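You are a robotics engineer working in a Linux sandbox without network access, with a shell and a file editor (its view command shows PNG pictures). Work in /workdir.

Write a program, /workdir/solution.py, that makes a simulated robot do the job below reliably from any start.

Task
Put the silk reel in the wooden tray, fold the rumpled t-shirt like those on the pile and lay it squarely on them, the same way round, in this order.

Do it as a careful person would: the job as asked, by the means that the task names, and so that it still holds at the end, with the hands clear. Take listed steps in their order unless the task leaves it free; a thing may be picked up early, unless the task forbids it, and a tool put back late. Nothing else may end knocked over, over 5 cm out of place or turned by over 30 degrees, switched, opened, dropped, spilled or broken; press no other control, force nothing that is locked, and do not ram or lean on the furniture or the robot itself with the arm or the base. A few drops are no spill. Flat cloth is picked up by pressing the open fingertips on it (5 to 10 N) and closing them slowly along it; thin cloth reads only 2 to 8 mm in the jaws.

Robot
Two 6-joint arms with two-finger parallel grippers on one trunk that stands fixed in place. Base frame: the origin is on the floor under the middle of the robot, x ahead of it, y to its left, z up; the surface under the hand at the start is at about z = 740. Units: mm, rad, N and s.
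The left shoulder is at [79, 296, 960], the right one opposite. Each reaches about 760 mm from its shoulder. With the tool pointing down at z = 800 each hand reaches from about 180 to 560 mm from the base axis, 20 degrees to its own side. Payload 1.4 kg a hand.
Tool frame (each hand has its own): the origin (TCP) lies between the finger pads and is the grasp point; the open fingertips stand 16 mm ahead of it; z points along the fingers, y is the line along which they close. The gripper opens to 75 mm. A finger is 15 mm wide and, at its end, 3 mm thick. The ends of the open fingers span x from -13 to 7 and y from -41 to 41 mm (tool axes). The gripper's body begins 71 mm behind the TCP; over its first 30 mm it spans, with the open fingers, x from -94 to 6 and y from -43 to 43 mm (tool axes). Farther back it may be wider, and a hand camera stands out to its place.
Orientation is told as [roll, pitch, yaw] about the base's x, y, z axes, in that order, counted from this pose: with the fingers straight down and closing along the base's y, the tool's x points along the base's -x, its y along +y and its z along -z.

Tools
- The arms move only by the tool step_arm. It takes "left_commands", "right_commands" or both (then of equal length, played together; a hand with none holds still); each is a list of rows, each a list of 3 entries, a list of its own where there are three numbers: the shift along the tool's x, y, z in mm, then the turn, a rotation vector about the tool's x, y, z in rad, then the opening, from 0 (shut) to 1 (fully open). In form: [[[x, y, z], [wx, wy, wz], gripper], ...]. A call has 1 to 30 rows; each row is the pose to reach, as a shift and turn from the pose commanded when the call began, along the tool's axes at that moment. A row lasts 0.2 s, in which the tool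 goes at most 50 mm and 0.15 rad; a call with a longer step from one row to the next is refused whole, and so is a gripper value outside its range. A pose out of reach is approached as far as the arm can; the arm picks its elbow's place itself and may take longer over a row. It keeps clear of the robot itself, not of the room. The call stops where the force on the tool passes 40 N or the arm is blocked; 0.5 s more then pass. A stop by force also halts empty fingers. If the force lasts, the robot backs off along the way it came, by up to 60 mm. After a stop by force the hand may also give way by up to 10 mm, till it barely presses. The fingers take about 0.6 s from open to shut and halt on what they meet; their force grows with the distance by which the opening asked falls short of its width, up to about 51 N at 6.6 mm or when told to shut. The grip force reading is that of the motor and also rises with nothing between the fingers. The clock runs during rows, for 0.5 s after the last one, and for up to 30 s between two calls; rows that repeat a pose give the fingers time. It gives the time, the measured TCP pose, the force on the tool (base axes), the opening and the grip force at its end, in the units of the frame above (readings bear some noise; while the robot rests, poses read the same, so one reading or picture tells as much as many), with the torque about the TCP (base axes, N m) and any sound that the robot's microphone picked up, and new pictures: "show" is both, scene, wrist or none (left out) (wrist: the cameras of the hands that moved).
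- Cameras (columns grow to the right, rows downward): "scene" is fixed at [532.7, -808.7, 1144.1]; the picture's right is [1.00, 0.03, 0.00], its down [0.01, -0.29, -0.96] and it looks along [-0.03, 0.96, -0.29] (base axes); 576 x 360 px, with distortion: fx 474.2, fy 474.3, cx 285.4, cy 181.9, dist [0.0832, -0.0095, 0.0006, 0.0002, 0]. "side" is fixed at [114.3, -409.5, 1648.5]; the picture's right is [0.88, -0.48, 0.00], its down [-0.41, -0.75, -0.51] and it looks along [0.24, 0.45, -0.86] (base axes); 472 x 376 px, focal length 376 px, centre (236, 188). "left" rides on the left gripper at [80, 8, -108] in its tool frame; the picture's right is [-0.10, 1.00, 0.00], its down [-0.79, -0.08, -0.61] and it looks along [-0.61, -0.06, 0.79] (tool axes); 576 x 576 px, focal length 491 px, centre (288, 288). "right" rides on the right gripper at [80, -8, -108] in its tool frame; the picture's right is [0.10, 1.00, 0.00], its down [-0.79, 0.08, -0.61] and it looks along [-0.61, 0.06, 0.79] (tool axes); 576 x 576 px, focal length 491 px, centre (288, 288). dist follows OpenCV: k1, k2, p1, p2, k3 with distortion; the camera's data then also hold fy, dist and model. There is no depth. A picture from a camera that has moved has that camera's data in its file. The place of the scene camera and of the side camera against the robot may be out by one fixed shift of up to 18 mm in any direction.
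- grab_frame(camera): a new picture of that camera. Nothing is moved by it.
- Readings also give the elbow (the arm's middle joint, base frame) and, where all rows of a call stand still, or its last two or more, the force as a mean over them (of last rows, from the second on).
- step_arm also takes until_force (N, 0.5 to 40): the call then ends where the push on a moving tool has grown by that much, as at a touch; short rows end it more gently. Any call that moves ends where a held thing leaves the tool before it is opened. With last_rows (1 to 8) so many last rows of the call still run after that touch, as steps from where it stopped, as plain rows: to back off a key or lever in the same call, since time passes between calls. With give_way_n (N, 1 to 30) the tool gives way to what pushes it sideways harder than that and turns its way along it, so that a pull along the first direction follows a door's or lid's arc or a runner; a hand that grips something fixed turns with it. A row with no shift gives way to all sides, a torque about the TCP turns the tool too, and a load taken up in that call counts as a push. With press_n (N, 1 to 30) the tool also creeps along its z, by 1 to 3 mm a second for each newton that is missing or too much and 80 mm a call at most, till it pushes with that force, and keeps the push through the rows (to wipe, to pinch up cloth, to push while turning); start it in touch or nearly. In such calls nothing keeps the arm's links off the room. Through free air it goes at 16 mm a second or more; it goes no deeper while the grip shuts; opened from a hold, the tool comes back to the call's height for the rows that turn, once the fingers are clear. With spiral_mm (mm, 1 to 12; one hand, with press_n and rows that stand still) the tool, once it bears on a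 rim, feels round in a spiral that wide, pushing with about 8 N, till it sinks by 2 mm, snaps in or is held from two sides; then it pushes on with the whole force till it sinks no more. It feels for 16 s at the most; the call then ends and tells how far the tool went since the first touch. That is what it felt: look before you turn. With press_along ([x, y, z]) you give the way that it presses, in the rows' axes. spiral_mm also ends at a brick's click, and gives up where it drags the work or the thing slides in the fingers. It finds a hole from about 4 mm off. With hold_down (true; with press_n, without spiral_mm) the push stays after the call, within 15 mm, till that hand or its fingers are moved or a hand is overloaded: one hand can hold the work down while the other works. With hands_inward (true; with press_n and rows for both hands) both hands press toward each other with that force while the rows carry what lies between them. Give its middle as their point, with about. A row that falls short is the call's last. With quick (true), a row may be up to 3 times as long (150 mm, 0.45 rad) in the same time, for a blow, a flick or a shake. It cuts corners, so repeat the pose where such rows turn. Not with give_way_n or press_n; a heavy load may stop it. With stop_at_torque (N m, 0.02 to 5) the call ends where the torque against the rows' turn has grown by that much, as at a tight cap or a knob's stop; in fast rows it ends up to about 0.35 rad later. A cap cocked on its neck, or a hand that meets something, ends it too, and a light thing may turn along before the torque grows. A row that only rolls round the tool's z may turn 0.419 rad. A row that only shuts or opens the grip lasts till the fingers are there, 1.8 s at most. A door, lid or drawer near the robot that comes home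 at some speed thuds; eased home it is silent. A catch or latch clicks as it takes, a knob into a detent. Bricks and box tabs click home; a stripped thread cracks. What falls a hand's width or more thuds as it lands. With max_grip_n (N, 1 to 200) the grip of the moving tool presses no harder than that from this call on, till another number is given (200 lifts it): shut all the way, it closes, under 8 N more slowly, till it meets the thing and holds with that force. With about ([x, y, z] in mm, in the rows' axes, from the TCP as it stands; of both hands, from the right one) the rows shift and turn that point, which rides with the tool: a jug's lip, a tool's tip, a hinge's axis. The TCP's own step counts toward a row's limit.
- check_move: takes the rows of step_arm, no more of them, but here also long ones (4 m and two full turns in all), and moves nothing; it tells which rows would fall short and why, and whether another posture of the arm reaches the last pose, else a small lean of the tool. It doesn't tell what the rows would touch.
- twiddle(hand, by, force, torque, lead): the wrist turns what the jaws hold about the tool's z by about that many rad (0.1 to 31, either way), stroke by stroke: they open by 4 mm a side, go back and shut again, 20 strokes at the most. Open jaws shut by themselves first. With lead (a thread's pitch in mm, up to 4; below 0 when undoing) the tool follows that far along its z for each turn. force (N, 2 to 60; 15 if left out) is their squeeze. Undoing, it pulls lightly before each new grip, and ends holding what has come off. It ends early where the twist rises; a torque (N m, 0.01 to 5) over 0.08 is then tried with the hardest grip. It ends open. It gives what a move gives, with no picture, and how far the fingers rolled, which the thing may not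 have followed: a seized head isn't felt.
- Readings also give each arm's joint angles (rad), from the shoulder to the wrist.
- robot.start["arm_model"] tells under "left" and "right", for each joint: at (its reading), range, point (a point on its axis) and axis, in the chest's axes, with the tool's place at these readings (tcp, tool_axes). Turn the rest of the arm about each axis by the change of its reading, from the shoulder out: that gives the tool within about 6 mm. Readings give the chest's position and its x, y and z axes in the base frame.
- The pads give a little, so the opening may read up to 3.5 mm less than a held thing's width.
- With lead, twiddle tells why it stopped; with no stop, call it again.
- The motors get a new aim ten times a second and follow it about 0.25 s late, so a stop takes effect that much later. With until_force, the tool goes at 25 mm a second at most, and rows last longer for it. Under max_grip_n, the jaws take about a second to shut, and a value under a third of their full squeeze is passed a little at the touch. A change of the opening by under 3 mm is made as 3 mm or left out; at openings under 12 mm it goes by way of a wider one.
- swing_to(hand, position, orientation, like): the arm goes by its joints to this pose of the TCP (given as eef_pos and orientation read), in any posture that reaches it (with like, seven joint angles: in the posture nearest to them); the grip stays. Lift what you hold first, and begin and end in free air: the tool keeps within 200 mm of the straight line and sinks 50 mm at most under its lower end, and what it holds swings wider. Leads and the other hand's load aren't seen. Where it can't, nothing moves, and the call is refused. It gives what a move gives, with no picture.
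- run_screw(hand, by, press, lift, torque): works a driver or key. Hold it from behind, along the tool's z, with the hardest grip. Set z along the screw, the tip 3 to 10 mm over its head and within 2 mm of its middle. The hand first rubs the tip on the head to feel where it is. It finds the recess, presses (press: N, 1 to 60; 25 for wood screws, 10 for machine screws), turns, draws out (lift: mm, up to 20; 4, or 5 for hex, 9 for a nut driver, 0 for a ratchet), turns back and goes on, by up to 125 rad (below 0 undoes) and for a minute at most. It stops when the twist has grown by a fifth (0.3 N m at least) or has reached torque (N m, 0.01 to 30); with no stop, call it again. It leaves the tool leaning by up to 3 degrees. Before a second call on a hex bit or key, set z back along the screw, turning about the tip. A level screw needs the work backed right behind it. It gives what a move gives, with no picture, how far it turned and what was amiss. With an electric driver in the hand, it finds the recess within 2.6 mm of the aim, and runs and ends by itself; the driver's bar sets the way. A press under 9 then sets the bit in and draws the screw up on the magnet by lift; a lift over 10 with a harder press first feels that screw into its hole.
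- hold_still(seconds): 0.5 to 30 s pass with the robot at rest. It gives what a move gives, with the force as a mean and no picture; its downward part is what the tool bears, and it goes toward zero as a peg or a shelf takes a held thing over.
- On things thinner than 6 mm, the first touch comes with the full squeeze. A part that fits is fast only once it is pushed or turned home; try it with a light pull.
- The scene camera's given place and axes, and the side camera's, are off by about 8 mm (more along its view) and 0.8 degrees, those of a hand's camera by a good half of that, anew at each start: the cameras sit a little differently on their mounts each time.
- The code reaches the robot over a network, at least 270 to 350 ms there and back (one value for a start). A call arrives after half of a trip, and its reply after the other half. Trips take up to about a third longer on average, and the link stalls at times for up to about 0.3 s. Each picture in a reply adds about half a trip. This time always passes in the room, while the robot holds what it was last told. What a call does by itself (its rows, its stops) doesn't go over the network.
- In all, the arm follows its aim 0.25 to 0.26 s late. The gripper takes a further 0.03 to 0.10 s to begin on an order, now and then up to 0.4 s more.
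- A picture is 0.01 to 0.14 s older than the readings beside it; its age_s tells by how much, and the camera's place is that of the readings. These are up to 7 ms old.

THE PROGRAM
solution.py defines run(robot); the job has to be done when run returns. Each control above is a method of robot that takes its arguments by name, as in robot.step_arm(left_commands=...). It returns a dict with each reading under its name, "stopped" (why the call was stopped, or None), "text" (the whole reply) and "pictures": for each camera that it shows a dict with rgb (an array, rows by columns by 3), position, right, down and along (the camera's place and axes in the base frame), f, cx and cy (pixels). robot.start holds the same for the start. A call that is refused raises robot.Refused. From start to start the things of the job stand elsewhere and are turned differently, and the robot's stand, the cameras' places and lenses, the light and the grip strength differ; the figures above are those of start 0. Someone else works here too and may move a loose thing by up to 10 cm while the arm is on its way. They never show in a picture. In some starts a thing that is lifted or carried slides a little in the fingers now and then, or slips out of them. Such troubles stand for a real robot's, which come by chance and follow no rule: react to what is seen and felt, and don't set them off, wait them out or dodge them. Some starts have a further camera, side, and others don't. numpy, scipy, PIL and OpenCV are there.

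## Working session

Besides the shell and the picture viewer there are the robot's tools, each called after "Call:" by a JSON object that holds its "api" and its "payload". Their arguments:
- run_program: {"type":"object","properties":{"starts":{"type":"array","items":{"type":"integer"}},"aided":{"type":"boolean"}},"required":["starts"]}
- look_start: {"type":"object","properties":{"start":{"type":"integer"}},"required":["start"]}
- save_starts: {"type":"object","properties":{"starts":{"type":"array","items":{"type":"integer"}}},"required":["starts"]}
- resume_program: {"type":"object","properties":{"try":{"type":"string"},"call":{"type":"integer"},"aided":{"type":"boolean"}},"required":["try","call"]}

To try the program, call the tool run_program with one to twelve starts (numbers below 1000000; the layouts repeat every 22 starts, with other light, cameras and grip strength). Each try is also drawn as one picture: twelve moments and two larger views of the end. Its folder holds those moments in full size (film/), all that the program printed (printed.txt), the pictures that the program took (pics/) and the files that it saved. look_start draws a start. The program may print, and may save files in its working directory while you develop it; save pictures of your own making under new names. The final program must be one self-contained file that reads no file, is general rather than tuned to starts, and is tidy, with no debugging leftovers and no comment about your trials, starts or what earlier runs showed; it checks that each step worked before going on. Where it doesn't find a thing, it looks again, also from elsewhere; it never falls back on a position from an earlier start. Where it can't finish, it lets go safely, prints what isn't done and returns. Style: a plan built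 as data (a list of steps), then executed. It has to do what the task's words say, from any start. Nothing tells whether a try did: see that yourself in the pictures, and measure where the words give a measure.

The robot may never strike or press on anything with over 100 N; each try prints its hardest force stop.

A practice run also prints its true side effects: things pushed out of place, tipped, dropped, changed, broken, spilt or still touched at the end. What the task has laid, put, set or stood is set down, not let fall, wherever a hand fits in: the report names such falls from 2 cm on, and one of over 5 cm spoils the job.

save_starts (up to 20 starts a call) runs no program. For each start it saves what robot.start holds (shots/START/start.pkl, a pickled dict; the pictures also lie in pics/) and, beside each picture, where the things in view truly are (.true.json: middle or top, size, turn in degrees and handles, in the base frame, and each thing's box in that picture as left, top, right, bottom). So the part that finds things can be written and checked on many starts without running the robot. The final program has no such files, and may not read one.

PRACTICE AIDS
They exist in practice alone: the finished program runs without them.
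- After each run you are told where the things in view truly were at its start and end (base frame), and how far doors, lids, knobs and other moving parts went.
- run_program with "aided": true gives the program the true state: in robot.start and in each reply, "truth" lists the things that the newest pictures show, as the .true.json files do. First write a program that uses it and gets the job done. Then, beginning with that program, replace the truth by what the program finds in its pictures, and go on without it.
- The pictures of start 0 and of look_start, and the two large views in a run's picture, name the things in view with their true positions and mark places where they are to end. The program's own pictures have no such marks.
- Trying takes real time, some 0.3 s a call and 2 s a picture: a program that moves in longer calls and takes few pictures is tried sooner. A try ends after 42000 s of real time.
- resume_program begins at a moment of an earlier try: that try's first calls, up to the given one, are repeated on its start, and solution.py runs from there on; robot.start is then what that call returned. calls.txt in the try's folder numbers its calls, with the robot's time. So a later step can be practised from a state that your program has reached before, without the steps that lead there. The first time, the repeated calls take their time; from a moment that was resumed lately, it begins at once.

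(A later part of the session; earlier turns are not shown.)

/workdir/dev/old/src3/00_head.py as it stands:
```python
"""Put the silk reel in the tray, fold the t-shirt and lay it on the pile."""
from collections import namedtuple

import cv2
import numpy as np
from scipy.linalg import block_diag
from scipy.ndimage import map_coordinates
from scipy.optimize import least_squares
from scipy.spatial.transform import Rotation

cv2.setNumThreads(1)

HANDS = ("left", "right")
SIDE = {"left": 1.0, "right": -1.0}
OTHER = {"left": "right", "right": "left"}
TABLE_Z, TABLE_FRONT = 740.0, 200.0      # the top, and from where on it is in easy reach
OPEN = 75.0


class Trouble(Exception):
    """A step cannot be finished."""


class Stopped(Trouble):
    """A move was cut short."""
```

```bash
cd /workdir/dev && cat cs.py x1.py harness.py && ls ../runs/066_start0/ && python3 cs.py 66 66 'o_*_c.jpg' 6 260
```

```text
# cs.py first last 'globs' cols : scene snaps cropped round the shirt + other pictures, at one height
import sys,glob,os,cv2,numpy as np
a,b,pat,cols=int(sys.argv[1]),int(sys.argv[2]),sys.argv[3],int(sys.argv[4]); H=int(sys.argv[5]) if len(sys.argv)>5 else 280
cx,cy,hw,hh=[int(v) for v in (sys.argv[6] if len(sys.argv)>6 else '270,230,110,90').split(',')]
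T=[]
for n in range(a,b+1):
    for d in sorted(glob.glob('/workdir/runs/%03d_start*'%n),key=lambda d:int(d.split('start')[1])):
        for p in pat.split(','):
            for f in sorted(glob.glob(d+'/'+p)):
                im=cv2.imread(f)
                if os.path.basename(f).startswith('s_') and im.shape[1]==576: im=im[max(cy-hh,0):cy+hh,max(cx-hw,0):cx+hw]
                im=cv2.resize(im,(im.shape[1]*H//im.shape[0],H),interpolation=cv2.INTER_CUBIC if im.shape[0]<H else cv2.INTER_AREA)
                cv2.putText(im,'%d/%s %s'%(n,d.split('start')[1],os.path.basename(f)[2:-4]),(2,14),0,0.5,(0,0,255),2); T.append(im)
R=[np.hstack(T[i:i+cols]) for i in range(0,len(T),cols)]; W=max(r.shape[1] for r in R)
cv2.imwrite('/workdir/dev/t.png',np.vstack([np.pad(r,((0,0),(0,W-r.shape[1]),(0,0))) for r in R])); print(len(T))
LETTERS = 'SRABCD'
def steps(job, letters, seen=None):
    for k in letters:
        STAGE[0] = k; step = PLAN[LETTERS.index(k)]; step = step._replace(**{f: globals()[getattr(step, f).__name__] for f in ('ready', 'deed', 'done') if getattr(step, f)})
        log(k, 't', job.rig.reply['t']); ok = carry_out(job, step._replace(tries=min(step.tries, TRIES)), step.ready if seen == 'resumed' else seen); seen = step.done
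        if k == 'R' and ok and 'A' in letters: STAGE[0] = 'A'; lies_face_up(job); seen = lies_face_up
        if k == 'D': final_look(job)
        if not ok: log('  FAILED'); TAP.snap('fail'); return
        keep(job, k)
TRIES = 9
def run(robot):
    try:
        job = Job(Tap(robot)); seen = None
        if robot.start['t'] > 1:
            lines = open('/workdir/dev/queue.txt').read().strip().split('\n'); open('/workdir/dev/queue.txt', 'w').write('\n'.join(lines[1:] + lines[:1]) + '\n')
            src, label, letters, code = (lines[0] + ' ').split(' ', 3); log(src, label, code); restore(job, src, label); seen = 'resumed'
        else: letters, code = PLANS.get(START, PLANS[None]); log(code)
        exec(code, globals()); steps(job, letters, seen)
    except Exception: log(traceback.format_exc()[-600:])
PLANS = {None: ("SRABCD", ""), **{s: ("SRABCD", "D.update(inset=28,opening=64)") for s in (1,3,9,13,17,20)}}

# ---- development harness
import os, re, time, pickle, sys, json, traceback
np.set_printoptions(precision=1, suppress=True, linewidth=200)
RUN = os.path.basename(os.getcwd())
_m = re.search(r'start(\d+)', RUN)
START = int(_m.group(1)) if _m else 0
_log = open('log.txt', 'a')
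TAP = None
def log(*a):
    print(*a, file=_log, flush=True)
def short(x): return str(np.round(x).astype(int).tolist()).replace(' ', '')
class Tap:
    def __init__(s, robot):
        global TAP; TAP = s
        s.r = robot; s.start = robot.start; s.Refused = robot.Refused; s.n = 0; s.truth = robot.start.get('truth'); s.f = open('rec.pkl', 'wb')
        s.keep('start', {}, robot.start)
    def keep(s, name, k, r):
        c = dict(r); c.pop('text', None)
        c['pictures'] = {n: {**p, 'rgb': cv2.imencode('.png', p['rgb'], [cv2.IMWRITE_PNG_COMPRESSION, 1])[1]} for n, p in (r.get('pictures') or {}).items()}
        pickle.dump((name, k, c), s.f); s.f.flush()
    def __getattr__(s, name):
        def call(**k):
            t = time.time(); r = getattr(s.r, name)(**k); s.n += 1
            s.keep(name, k, r)
            if name == 'check_move':
                if 'every row' not in r['text']: log(s.n, 'CHECK', r['text'][:200])
                return r
            if r.get('truth'): s.truth = r['truth']
            extra = {a: b for a, b in r.items() if not a.startswith(('left_', 'right_', 'chest', 'taken')) and 'allow a turn' not in a and a not in ('t', 'text', 'truth', 'pictures', 'stopped', 'arm_model', 'stops so far')}
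            log('#' * (not (r.get('stopped') or extra)) + str(s.n), name, 'real %.0f' % (time.time() - t), 't', r.get('t'), 'w', r.get('left_gripper_width'), r.get('right_gripper_width'), r.get('stopped') or '', extra or '')
            return r
        return call
    def thing(s, name):
        return [t for t in s.truth or [] if t['name'].startswith(name) and 'centre' in t]
    def snap(s, label, cams=('scene',)):
        for c in cams:
            if c not in s.start['pictures']: c = 'scene'
            cv2.imwrite('s_%03d_%s.jpg' % (s.n, label), s.grab_frame(camera=c)['pictures'][c]['rgb'][..., ::-1])
def upright(views, F, a0, a1, u0, u1, h, k=1.0):
    A_, U = np.meshgrid(np.arange(a1, a0, -1 / k), np.arange(u1, u0, -1 / k), indexing='ij'); P = at_height(F.placed(np.dstack([A_, U])), h)
    acc, W = 0, 1e-20
    for v in views:
        px = v.project(P).astype('f4'); d = np.linalg.norm(P - v.camera.p, axis=2)
        w = cv2.remap(cv2.distanceTransform(v.clear(), cv2.DIST_L2, 3).clip(0, 25) / 25, px, None, 1) * ((v.camera.p[2] - P[..., 2]) / d) ** 8 * (300 / d) ** 2
        w = w ** 4; acc = acc + cv2.remap(v.rgb, px, None, 1) * w[..., None]; W = W + w
    return np.ascontiguousarray((acc / W[..., None]).astype('u1')[..., ::-1])
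def truth_in(F):
    T = TAP.thing('rumpled')
    return '' if not T else 'sides %s top %d TRUE %s' % (short(np.linalg.norm(np.array(T[0]['corners'])[:, :2] - np.roll(T[0]['corners'], 1, 0)[:, :2], axis=1)), T[0]['top_z'] - 740, short(F.of(T[0]['own_corners'] + [T[0]['neck']])))
def wrapped(name, after=None, before=None):
    f = globals()[name]
    def g(*a, **k):
        if before: before(*a, **k)
        r = f(*a, **k)
        if after: after(r, *a, **k)
        return r
    g.__name__ = name; globals()[name] = g
LAST = {}
_TM = TableMap.__init__
def _tm(s, views, h=2.0): LAST['views'] = list(views); _TM(s, views, h)
TableMap.__init__ = _tm
STAGE = ['']
def _seen(r, job, frame, targets, level):
    size = (-260, 260, -280, 150) if level < 6 else (-260, 260, -140, 140) if level < 10 else (-160, 160, -140, 140)
    if level == 3: size = (-260, 260, -280, 280)
    cv2.imwrite('o_%03d_%s.jpg' % (TAP.n, {3: 's', 4: 'a', 8: 'b', 14: 'c'}.get(level, 'x')), upright(LAST['views'], frame, *size, level + 4))
    L = frame.of(job.shirt); lo, hi = L[:, 0].min(), L[:, 0].max()
    log('  seen', len(LAST['views']), 'area %.0f a %.0f..%.0f' % (area(job.shirt) / 1000, lo, hi), *[short(span_at(L, a)) for a in np.linspace(lo + 25, hi - 50, 4)], truth_in(frame))
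wrapped('see_shirt', _seen)
def _edge(r, view, s, level):
    LAST.setdefault('edges', []).append('%s%+.0f' % (view.arm.hand[0], r))
def _edge0(view, s, level):
    im = view.rgb[..., ::-1].copy()
    for side in (-1, 1): cv2.drawMarker(im, tuple(int(v) for v in view.project(at_height(s.goal.p[:2] + side * view.arm.opening / 2 * direction(s.goal.yaw + np.pi / 2), level))), (255, 0, 0), 0, 8, 1)
    cv2.imwrite('p_%03d_%s%s.jpg' % (TAP.n, STAGE[0], view.arm.hand[0]), im[:288, 144:432])
wrapped('edge_shift', _edge, _edge0)
def where(rig, hands=HANDS):
    return ' '.join('%s off%s ang%s w%.1f' % (h[0], short(rig.pose(h).p - rig.arms[h].goal.p), short(np.degrees([*angles_of(rig.pose(h).R), np.arcsin(rig.pose(h).R[2, 1])])), rig.width(h)) for h in sorted(hands))
wrapped('press_and_close', lambda r, rig, station, *a: log('  pinch', *LAST.pop('edges', []), where(rig, station)))
SNAPS = set()
def _hold(rig, hands=HANDS, *a):
    log('  hold', where(rig, hands))
    if STAGE[0] in SNAPS: TAP.snap(STAGE[0] + 'hold')
wrapped('check_hold', None, _hold)
def _go(rig, *a):
    if STAGE[0] in 'AD': log('  down', where(rig))
wrapped('let_go', None, _go)
wrapped('place_for_strip', lambda r, job: log('  place %.0f' % np.degrees(r[0].angle), short(r[0].origin), 'hem to %.0f' % r[0].of(r[1])[0]))
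wrapped('locate', lambda r, rig, name, *a, **k: log('  ', name, short(r.frame.origin), '%.0f' % np.degrees(wrap(r.frame.angle)), 'lying' * r.lying, 'true', *[short(t['centre']) for t in TAP.thing({'silk reel': 'silk', 'tray': 'wooden', 'pile': 'folded'}[name])[:1]]))
wrapped('best_hold', lambda r, rig, hand, reel, target: log('  carry', hand, 'to', short(target), short(np.degrees(r))))
wrapped('fit_strip', lambda r, job, *a: log('  fit %.0f' % np.degrees(r[0].angle - job.strip.angle), short(job.strip.of(r[0].origin)), 'miss %.1f' % r[1]))
_smooth = smooth_path
def smooth_path(arms, knots, margin=0.0):
    q = _smooth(arms, knots, margin); d = np.abs(np.diff(np.concatenate([[[arms[h].q for h in HANDS]], q]), axis=0))
    if d.max() > 0.9: log('   JUMP %.2f' % d.max(), [int(i) for i in np.unravel_index(d.argmax(), d.shape)], len(q))
    return q
def pack(x): return ('F', x.origin, x.angle) if isinstance(x, Frame) else ('S', pack(x.frame), x.sure, x.lying) if isinstance(x, Sight) else ('M', vars(x)) if isinstance(x, TableMap) else x
def unpack(x):
    if not isinstance(x, tuple): return x
    if x[0] == 'M': m = TableMap.__new__(TableMap); vars(m).update(x[1]); return m
    return Frame(*x[1:]) if x[0] == 'F' else Sight(unpack(x[1]), *x[2:])
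def keep(job, label):
    pickle.dump(({h: (a.errors, a.clear) for h, a in job.rig.arms.items()}, {k: pack(v) for k, v in vars(job).items() if k not in ('rig', 'views')}), open('state_%s.pkl' % label, 'wb')); log('#STATE', label, TAP.n)
    pickle.dump({h: (a.errors, a.clear) for h, a in job.rig.arms.items()}, open('cal.pkl', 'wb'))
def restore(job, src, label):
    arms, state = pickle.load(open('/workdir/runs/%s/state_%s.pkl' % (src, label), 'rb'))
    for h, a in job.rig.arms.items(): a.errors, a.clear = arms[h]
    vars(job).update({k: unpack(v) for k, v in state.items()}); job.rig.restart()
    old = job.others; sh, re_ = job.shirt, job.reel
    if old is None: job.shirt, job.reel = job.first_outline, Sight(Frame(job.first_reel, 0), True)
    job.matches = 99; knows_the_table(job); job.shirt, job.reel = sh, re_
    if old is not None: job.others = old
    if job.landing is None and job.strip: job.landing = job.strip.at(-10, 0)
def final_look(job):
    F = job.pile.frame; views = inspect(job.rig, 'right', F.at(10, 0), 70)
    views.append(job.rig.look(alone('right', watching('right', F.origin, 60, 0, Look(210, 0.25, 0.6, 0.48))))['right'])
    im = upright(views[:2], F, -160, 160, -140, 140, 70)
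    cv2.polylines(im, [np.int32([140, 160] - FOLDED[:, ::-1])], True, (255, 0, 0), 1)
    cv2.imwrite('o_999_end.jpg', im); cv2.imwrite('w_999_end.jpg', views[2].rgb[..., ::-1]); TAP.snap('end')
    P = TAP.thing('folded'); T = TAP.thing('rumpled')
    if P and T:
        G = Frame(json.load(open('/workdir/dev/layouts.json'))[str(START % 22)]['folded']['centre'], 0)
        log('  end', truth_in(G), 'box', short(G.of(T[0]['corners'])), 'pile', short(G.of(P[0]['centre'])))
wrapped('knows_the_table', lambda r, job: log('  matches', job.matches, 'room', *['%.0f' % a.side_room for a in job.rig.arms.values()], r))
def print(*a, file=None, **k):
    import builtins
    builtins.print(*a, file=file, **k) if file else log('  SAYS', *a)

CLOSE = set()
_play = Rig.play
def _play2(rig, commands, openings=None, **k):
    closing = openings and any(w[-1] == 0 for w in openings.values()) and STAGE[0] in CLOSE
    def shot(tag):
        for h in commands: cv2.imwrite('q_%03d_%s%s%s.jpg' % (TAP.n, STAGE[0], h[0], tag), TAP.grab_frame(camera=h)['pictures'][h]['rgb'][80:320, 168:408, ::-1])
    if closing: shot('0')
    _play(rig, commands, openings, **k)
    if closing: shot('1')
Rig.play = _play2
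cal.pkl
calls.txt
film
film.png
log.txt
o_076_s.jpg
o_101_a.jpg
o_120_b.jpg
o_145_c.jpg
o_999_end.jpg
p_081_Al.jpg
p_081_Ar.jpg
p_103_Bl.jpg
p_103_Br.jpg
p_122_Cl.jpg
p_122_Cr.jpg
p_151_Dl.jpg
p_151_Dr.jpg
p_164_Dl.jpg
pics
printed.txt
rec.pkl
s_187_end.jpg
solution.py
state_A.pkl
state_B.pkl
state_C.pkl
state_D.pkl
state_R.pkl
state_S.pkl
w_999_end.jpg
12
```

View /workdir/dev/t.png

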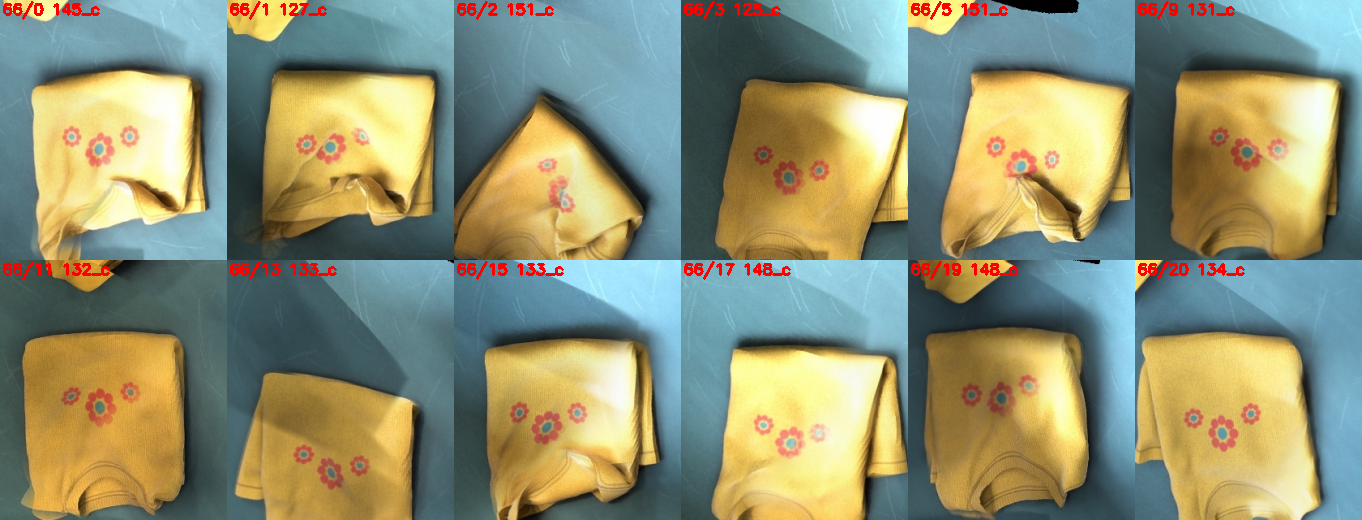

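```bash
cd /workdir/dev && python3 cs.py 66 66 'o_*_b.jpg' 12 330 && cp t.png t1.png && python3 cs.py 66 66 'w_999_end.jpg' 4 340 && cp t.png t2.png
```

```text
17
7
```

View /workdir/dev/t1.png

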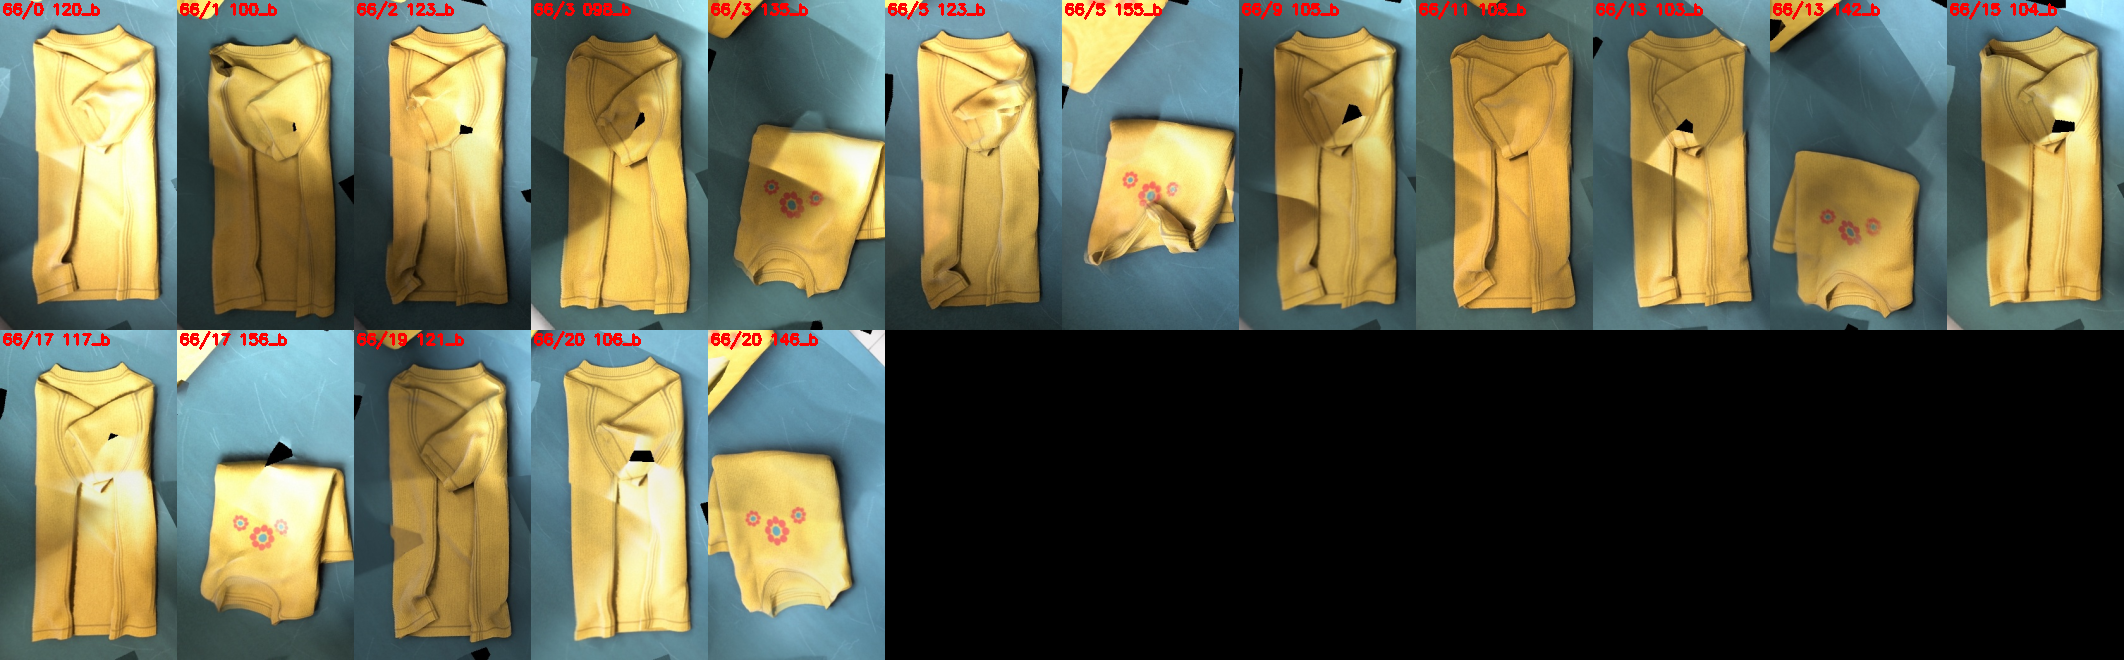

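View /workdir/dev/t2.png

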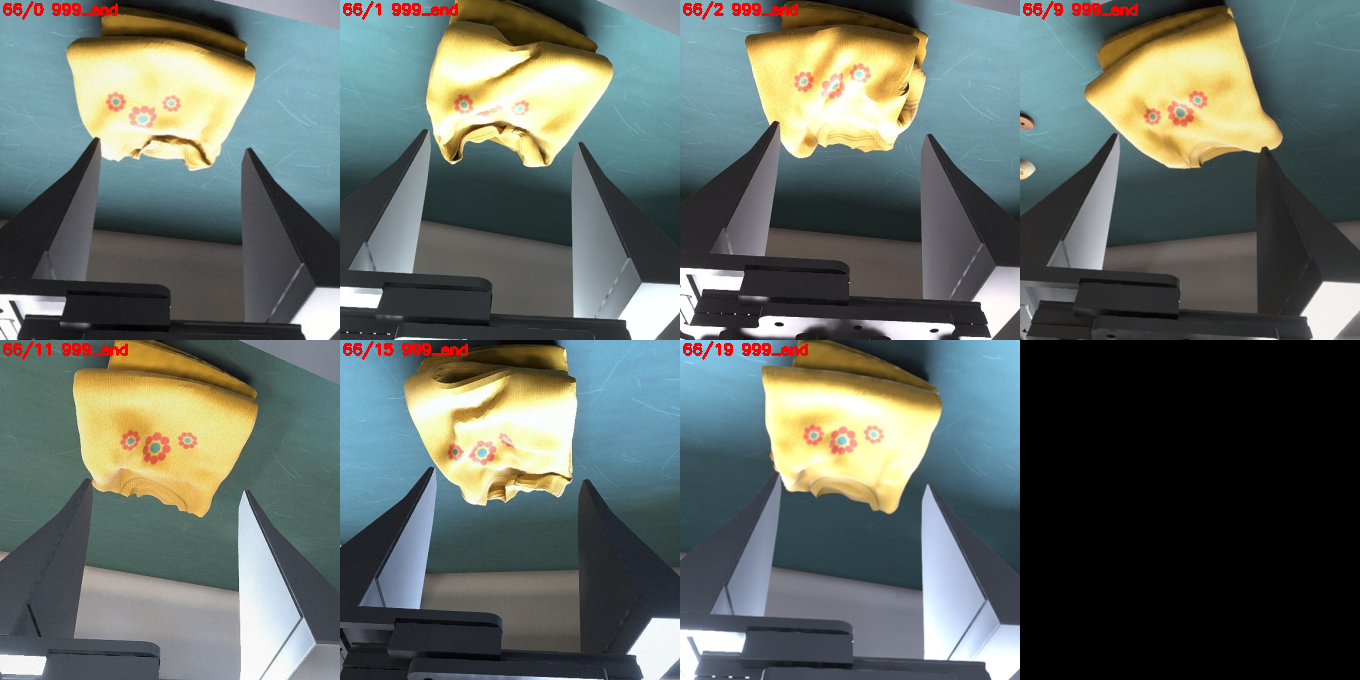

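```bash
cd /workdir/dev && cat src/00_head.py src/10_geometry.py src/12_paths.py
```

```text
"""Put the silk reel in the tray, fold the t-shirt and lay it on the pile."""
from collections import namedtuple
from itertools import product

import cv2
import numpy as np
from scipy.linalg import block_diag
from scipy.ndimage import map_coordinates
from scipy.optimize import least_squares
from scipy.spatial.transform import Rotation

cv2.setNumThreads(1)

HANDS = ("left", "right")
SIDE = {"left": 1.0, "right": -1.0}
OTHER = {"left": "right", "right": "left"}
TABLE_Z, TABLE_FRONT = 740.0, 200.0      # the top, and from where on it is in easy reach
OPEN = 75.0


class Trouble(Exception):
    """A step cannot be finished."""


class Stopped(Trouble):
    """A move was cut short."""


# ---------------------------------------------------------------- geometry and kinematics

Pose = namedtuple("Pose", "p R")
DOWN = np.diag([-1.0, 1.0, -1.0])
TIP = np.array([-2.0, 0.0, 16.0])            # middle between the fingertips, from the TCP in tool axes
WRIST_TO_TIP = TIP + [44.0, 0.0, 166.3]
UPPER_ARM, FOREARM = 264.0, np.hypot(245.0, 60.0)
LINK_OFFSETS = np.array([(0, 0, 0), (20, 0, 0), (0, 0, UPPER_ARM), (245, 0, 60), (0, 0, -74), (0, 0, 0)])
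JOINT_AXES = (2, 1, 1, 1, 0, 2)
JOINT_ZEROS = np.array([0, 0, -np.pi / 2, -np.pi / 2, 0, 0])
JOINT_LOW = np.array([-2.55, -1.50, 0.30, -1.55, -1.55, -2.07])
JOINT_HIGH = np.array([2.55, 2.02, 3.02, 1.55, 1.55, 2.07])


def turned(axis, angle):
    """The turn about a base axis (0, 1 or 2), for one angle or an array of them."""
    i, j = (axis + 1) % 3, (axis + 2) % 3
    R = np.zeros(np.shape(angle) + (3, 3))
    R[..., axis, axis] = 1
    R[..., i, i] = R[..., j, j] = np.cos(angle)
    R[..., j, i], R[..., i, j] = np.sin(angle), -np.sin(angle)
    return R


def rotvec(R):
    return Rotation.from_matrix(R).as_rotvec()


def norm(v):
    return float(np.linalg.norm(v))


def unit(v):
    return np.asarray(v, float) / max(norm(v), 1e-9)


def wrap(a):
    return (a + np.pi) % (2 * np.pi) - np.pi


def heading(v):
    return np.arctan2(np.asarray(v)[..., 1], np.asarray(v)[..., 0])


def direction(a):
    return np.array([np.cos(a), np.sin(a)])


def resampled(track, times, new_times):
    return np.column_stack([np.interp(new_times, times, column) for column in np.transpose(track)])


def at_height(xy, h):
    """The point h mm over the table at xy, for one place or many."""
    return np.insert(np.asarray(xy, float)[..., :2], 2, TABLE_Z + h, axis=-1)


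def shoulder(hand):
    return np.array([60.0, 300.0 * SIDE[hand], 960.0])


def azimuth(hand, p):
    return heading(np.asarray(p)[:2] - shoulder(hand)[:2])


def reach(hand, p):
    return norm(np.asarray(p)[:2] - shoulder(hand)[:2])


def attitude(yaw, tilt=0.0):
    """Fingers down, the camera facing along yaw, then the fingertips swung out that way by tilt."""
    return turned(2, yaw) @ turned(1, -np.asarray(tilt)) @ DOWN


def angles_of(R):
    """The yaw and the tilt of an attitude."""
    yaw = wrap(heading(R[:, 1]) - np.pi / 2)
    return yaw, np.arctan2(R[:2, 2] @ direction(yaw), -R[2, 2])


def forward(hand, q):
    """The fingertips' pose at joint angles q (one set or many), with each link's origin and axes."""
    p, R = shoulder(hand) + np.zeros(q.shape[:-1] + (3,)), np.eye(3)
    origins, frames = [], []
    for joint, axis in enumerate(JOINT_AXES):
        p = p + R @ LINK_OFFSETS[joint]
        R = R @ turned(axis, q[..., joint] + JOINT_ZEROS[joint])
        origins.append(p)
        frames.append(R)
    return Pose(p + R @ DOWN @ WRIST_TO_TIP, R @ DOWN), origins, frames


def inverse(hand, pose):
    """The joint angles for a fingertip pose; a pose too far away gives a stretched arm."""
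    w = pose.p - pose.R @ WRIST_TO_TIP - shoulder(hand)
    swing = heading(w)
    A = turned(2, -swing) @ pose.R
    lean = np.arcsin(np.clip(A[1, 2], -1, 1))
    pitch = np.arctan2(-A[0, 2], -A[2, 2])
    G = turned(0, -lean) @ turned(1, -pitch) @ A @ DOWN
    r, z = np.hypot(w[0], w[1]) - 20 + 74 * np.sin(pitch), w[2] + 74 * np.cos(pitch)
    bend = np.arccos(np.clip((r * r + z * z - UPPER_ARM ** 2 - FOREARM ** 2) / (2 * UPPER_ARM * FOREARM), -1, 1))
    lift = np.arctan2(r, z) - np.arctan2(FOREARM * np.sin(bend), UPPER_ARM + FOREARM * np.cos(bend))
    elbow = bend + np.arctan2(60, 245)
    return np.array([swing, lift, elbow, pitch + np.pi - lift - elbow, lean, heading(G[:, 0])])


def load_torques(origins, frames, point, weight):
    """The torque (N m) about each joint of a weight (N) that hangs at a point."""
    torques = []
    for origin, frame, axis in zip(origins, frames, JOINT_AXES):
        lever = point - origin
        torques.append(lever[..., 0] * frame[..., 1, axis] - lever[..., 1] * frame[..., 0, axis])
    return 1e-3 * weight * np.stack(torques, axis=-1)


def weight_torques(hand, q):
    """The torque of the arm's own weight about each joint."""
    tool, origins, frames = forward(hand, q)
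    parts = ((11.8, (origins[1] + origins[2]) / 2, 1), (9.8, (origins[2] + origins[3]) / 2, 2),
             (13.7, origins[4] + 60 * tool.R[..., 2], 4))
    return sum(load_torques(origins, frames, centre, weight) * (np.arange(6) <= last) for weight, centre, last in parts)


def bent(q, torques, errors):
    """The angles at which the links truly stand when the joints read q."""
    return q + errors[:6] + torques * [0, errors[6], errors[7], errors[8], errors[8], 0]


# ---------------------------------------------------------------- planning the way of both arms
# A goal is a place for the fingertips with a wished yaw, tilt and roll (the left fingertip higher than the right).
# Its slack tells how much each may be missed: mm across, mm in height, and rad of yaw, tilt and roll.

Goal = namedtuple("Goal", "p yaw tilt slack roll", defaults=(0.0,))
ROAM, LOOK = (60, 12, 2.0, 1.5, 2.0), (8, 8, 0.08, 0.05, 0.2)
CARRY, LEVEL = (0.7, 0.7, 0.5, 0.6, 1.0), (0.5, 0.5, 0.2, 0.3, 0.01)
KNOT_SPACING, JOINT_STEP, WRIST_TURN = 35.0, 0.3, 1.85
PLATFORM = (np.array([0.0, 0.0, 845.5]), np.array([165.0, 900.0, 26.5]))      # under the shoulders: middle, half sizes
SIDE_ROOM = 490.0          # an arm swings out no farther than this, unless the table was seen to go on

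# An arm as balls (link, x, y, z, radius): the fingers, the hand with its camera, the wrist, the forearm and the upper arm.
BALLS = np.array([(5, -36, 0, -146, 24), (5, -39, 42, -91, 14), (5, -39, -42, -91, 14), (5, 41, 48, -98, 20),
                  (5, 41, -48, -98, 20), (5, 0, 0, -51, 32), (5, 0, 0, 0, 34), (5, -64, 0, -53, 10),
                  (5, -122, 0, -44, 18), (4, 55, 0, 0, 38), (4, 106, 0, 0, 42), (3, 0, 0, 0, 44)]
                 + [(2, x, 0, 60, 36) for x in (200, 155, 110, 65, 20)]
                 + [(1, 0, 0, z, 45) for z in (50, 105, 160, 215)] + [(2, 0, 0, 0, 56)], float)
RADII = BALLS[:, 4]
HAND_PART, UPPER_PART = slice(0, 10), slice(17, 21)


def ball_centres(hand, q):
    _, origins, frames = forward(hand, q)
    return np.stack([origins[int(ball[0])] + frames[int(ball[0])] @ ball[1:4] for ball in BALLS], axis=-2)


def ball_gaps(a, b, radii_a, radii_b):
    """For each ball of a, the gap to the nearest ball of b."""
    squares = (a * a).sum(axis=-1)[..., None] + (b * b).sum(axis=-1)[..., None, :] - 2 * a @ b.swapaxes(-1, -2)
    return (np.sqrt(np.maximum(squares, 1e-6)) - radii_b).min(axis=-1) - radii_a


def box_gaps(points, middle, half):
    """How far points lie outside a box; inside it is negative."""
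    beyond = abs(points - middle) - half
    return np.linalg.norm(np.maximum(beyond, 0), axis=-1) + np.minimum(beyond.max(axis=-1), 0)


def crowding(room, wanted, scale):
    return (np.maximum(wanted - room, 0) / scale) ** 2


def shortcomings(arms, q, goals, margin):
    """How badly the joint angles (..., knot, hand, joint) miss the goals or crowd joint ends and obstacles."""
    terms, centres = [], []
    for index, hand in enumerate(HANDS):
        own, goal = q[..., index, :], goals[hand]
        tip = arms[hand].true_pose(own)
        terms += [(tip.p - goal.p) / goal.slack[:, [0, 0, 1]],
                  (wrap(heading(tip.R[..., 1]) - np.pi / 2 - goal.yaw) / goal.slack[:, 2])[..., None],
                  (tip.R[..., 2] - attitude(goal.yaw, goal.tilt)[..., 2]) / goal.slack[:, 3:4],
                  ((tip.R[..., 2, 1] - goal.roll) / goal.slack[:, 4])[..., None],
                  crowding(np.minimum(own - JOINT_LOW, JOINT_HIGH - own), 0.14 + margin / 300, 0.035),
                  crowding(own[..., 2:3], 0.9, 0.4)]
        centres.append(ball_centres(hand, own))
        near, radii = centres[-1][..., HAND_PART, :], RADII[HAND_PART]
        to_platform, to_pile = (box_gaps(near, *block) for block in (PLATFORM, arms[hand].pile))
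        to_arm = ball_gaps(near, centres[-1][..., UPPER_PART, :], radii, RADII[UPPER_PART])
        to_shoulder = np.linalg.norm(np.maximum(near - shoulder(hand), [-np.inf, -np.inf, 0]), axis=-1)
        terms += [crowding(gap, wanted + margin, scale) for gap, wanted, scale in
                  ((to_platform - radii, 24, 7), (to_shoulder - radii, 92, 7), (to_arm, 30, 10),
                   ((near[..., 2] - radii)[..., 1:] - TABLE_Z, 40, 10), ((to_pile - radii)[..., 1:], 22, 6))]
        terms.append(crowding(arms[hand].side_room - SIDE[hand] * centres[-1][..., 1] - RADII, 0, 4))
    apart = 40 + margin + 0.4 * np.maximum(*(goals[hand].slack[:, :1] for hand in HANDS))
    return np.concatenate(terms + [crowding(ball_gaps(*centres, RADII, RADII), apart, 10)], axis=-1)


def within_turn(hand, goal):
    """The goal with no more of its yaw than the wrist can give."""
    outward = azimuth(hand, goal.p)
    return goal._replace(yaw=np.clip(goal.yaw, outward - WRIST_TURN, outward + WRIST_TURN))


def knots_through(arms, stations, way):
    """Goals at short steps from where the hands are through the stations; a hand left out stays."""
    last = {hand: arms[hand].goal for hand in HANDS}
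    knots = {hand: [] for hand in HANDS}
    for station in stations:
        ends = {hand: within_turn(hand, station.get(hand, last[hand])) for hand in HANDS}
        count = max(int(norm(ends[hand].p - last[hand].p) / KNOT_SPACING + abs(ends[hand].yaw - last[hand].yaw) / 0.4)
                    for hand in HANDS) + 1
        for hand in HANDS:
            a, b = last[hand], ends[hand]
            for s in np.arange(1, count + 1) / count:
                slack = way if way and s < 1 and hand in station else b.slack
                knots[hand].append(Goal(*(u + (v - u) * s for u, v in zip(a[:3], b[:3])), slack, b.roll))
        last = ends
    return knots


def first_guess(hand, goal):
    """Joint angles for a goal, with the fingers swung outward as far as reach demands."""
    outward = azimuth(hand, goal.p)
    for swing in np.arange(0, 1.6, 0.1):
        R = turned(2, outward) @ turned(1, -swing) @ turned(2, -outward) @ attitude(goal.yaw, goal.tilt)
        q = inverse(hand, Pose(goal.p, R))
        if q[2] > 0.7 and q[3] < 1.45:
            break
    return np.clip(q, JOINT_LOW + 0.2, JOINT_HIGH - 0.1)


def smooth_path(arms, knots, margin=0.0):
    """The joint angles (knot, hand, joint) that best meet the knots on a smooth way from the present ones."""
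    goals = {hand: Goal(*map(np.array, zip(*knots[hand]))) for hand in HANDS}
    q = np.array([[first_guess(hand, goal) for goal in knots[hand]] for hand in HANDS]).swapaxes(0, 1)
    start, count = np.array([[arms[hand].q for hand in HANDS]]), len(q)
    steps = np.kron(np.eye(count) - np.eye(count, k=-1), np.eye(12)) / JOINT_STEP
    stiffness, nudges = steps.T @ steps, 1e-5 * np.eye(13, 12, k=-1).reshape(13, 1, 2, 6)

    def cost(path):
        return np.sum(shortcomings(arms, path, goals, margin) ** 2) + np.sum((steps @ (path - start).ravel()) ** 2)

    best, damping = cost(q), 30.0
    for _ in range(60):
        misses = shortcomings(arms, q + nudges, goals, margin)
        slopes = (misses[1:] - misses[0]).swapaxes(0, 1) / 1e-5
        curvature = block_diag(*(slopes @ slopes.swapaxes(1, 2))) + stiffness
        gradient = (slopes @ misses[0][..., None]).ravel() + stiffness @ (q - start).ravel()
        while damping < 1e8:
            trial = q - np.linalg.solve(curvature + damping * np.eye(q.size), gradient).reshape(q.shape)
            if cost(trial) < best:
                break
            damping *= 4
        else:
            break
        gain, q, damping = best - cost(trial), trial, damping / 3
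        best -= gain
        if gain < 0.002 * count and damping < 100:
            break
    return q


def postures(arms, stations):
    """For each of many stations, the best joint angles of both arms and how badly they meet it."""
    goals = {hand: Goal(*map(np.array, zip(*(station[hand] for station in stations)))) for hand in HANDS}
    q = np.array([[first_guess(hand, station[hand]) for hand in HANDS] for station in stations])
    nudges, damping = 1e-5 * np.eye(13, 12, k=-1).reshape(13, 1, 2, 6), np.full(len(q), 30.0)
    best = np.sum(shortcomings(arms, q, goals, 0) ** 2, axis=1)
    for _ in range(14):
        misses = shortcomings(arms, q + nudges, goals, 0)
        slopes = (misses[1:] - misses[0]).swapaxes(0, 1) / 1e-5
        curvature = slopes @ slopes.swapaxes(1, 2) + damping[:, None, None] * np.eye(12)
        trial = q - np.linalg.solve(curvature, slopes @ misses[0][..., None]).reshape(q.shape)
        cost = np.sum(shortcomings(arms, trial, goals, 0) ** 2, axis=1)
        better = cost < best
        q[better], best[better] = trial[better], cost[better]
        damping *= np.where(better, 0.4, 8)
    return q, best


def facing(hand, place, closing):
    """The yaw nearest to the arm's own heading at which the jaws close along a heading."""
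    outward = azimuth(hand, place)
    return outward + wrap(2 * (closing - np.pi / 2 - outward)) / 2


def shifted(station, shift, slack=None):
    return {hand: goal._replace(p=goal.p + shift, slack=slack or goal.slack) for hand, goal in station.items()}


def lifted(station, h, slack=None):
    return shifted(station, [0, 0, h], slack)
```

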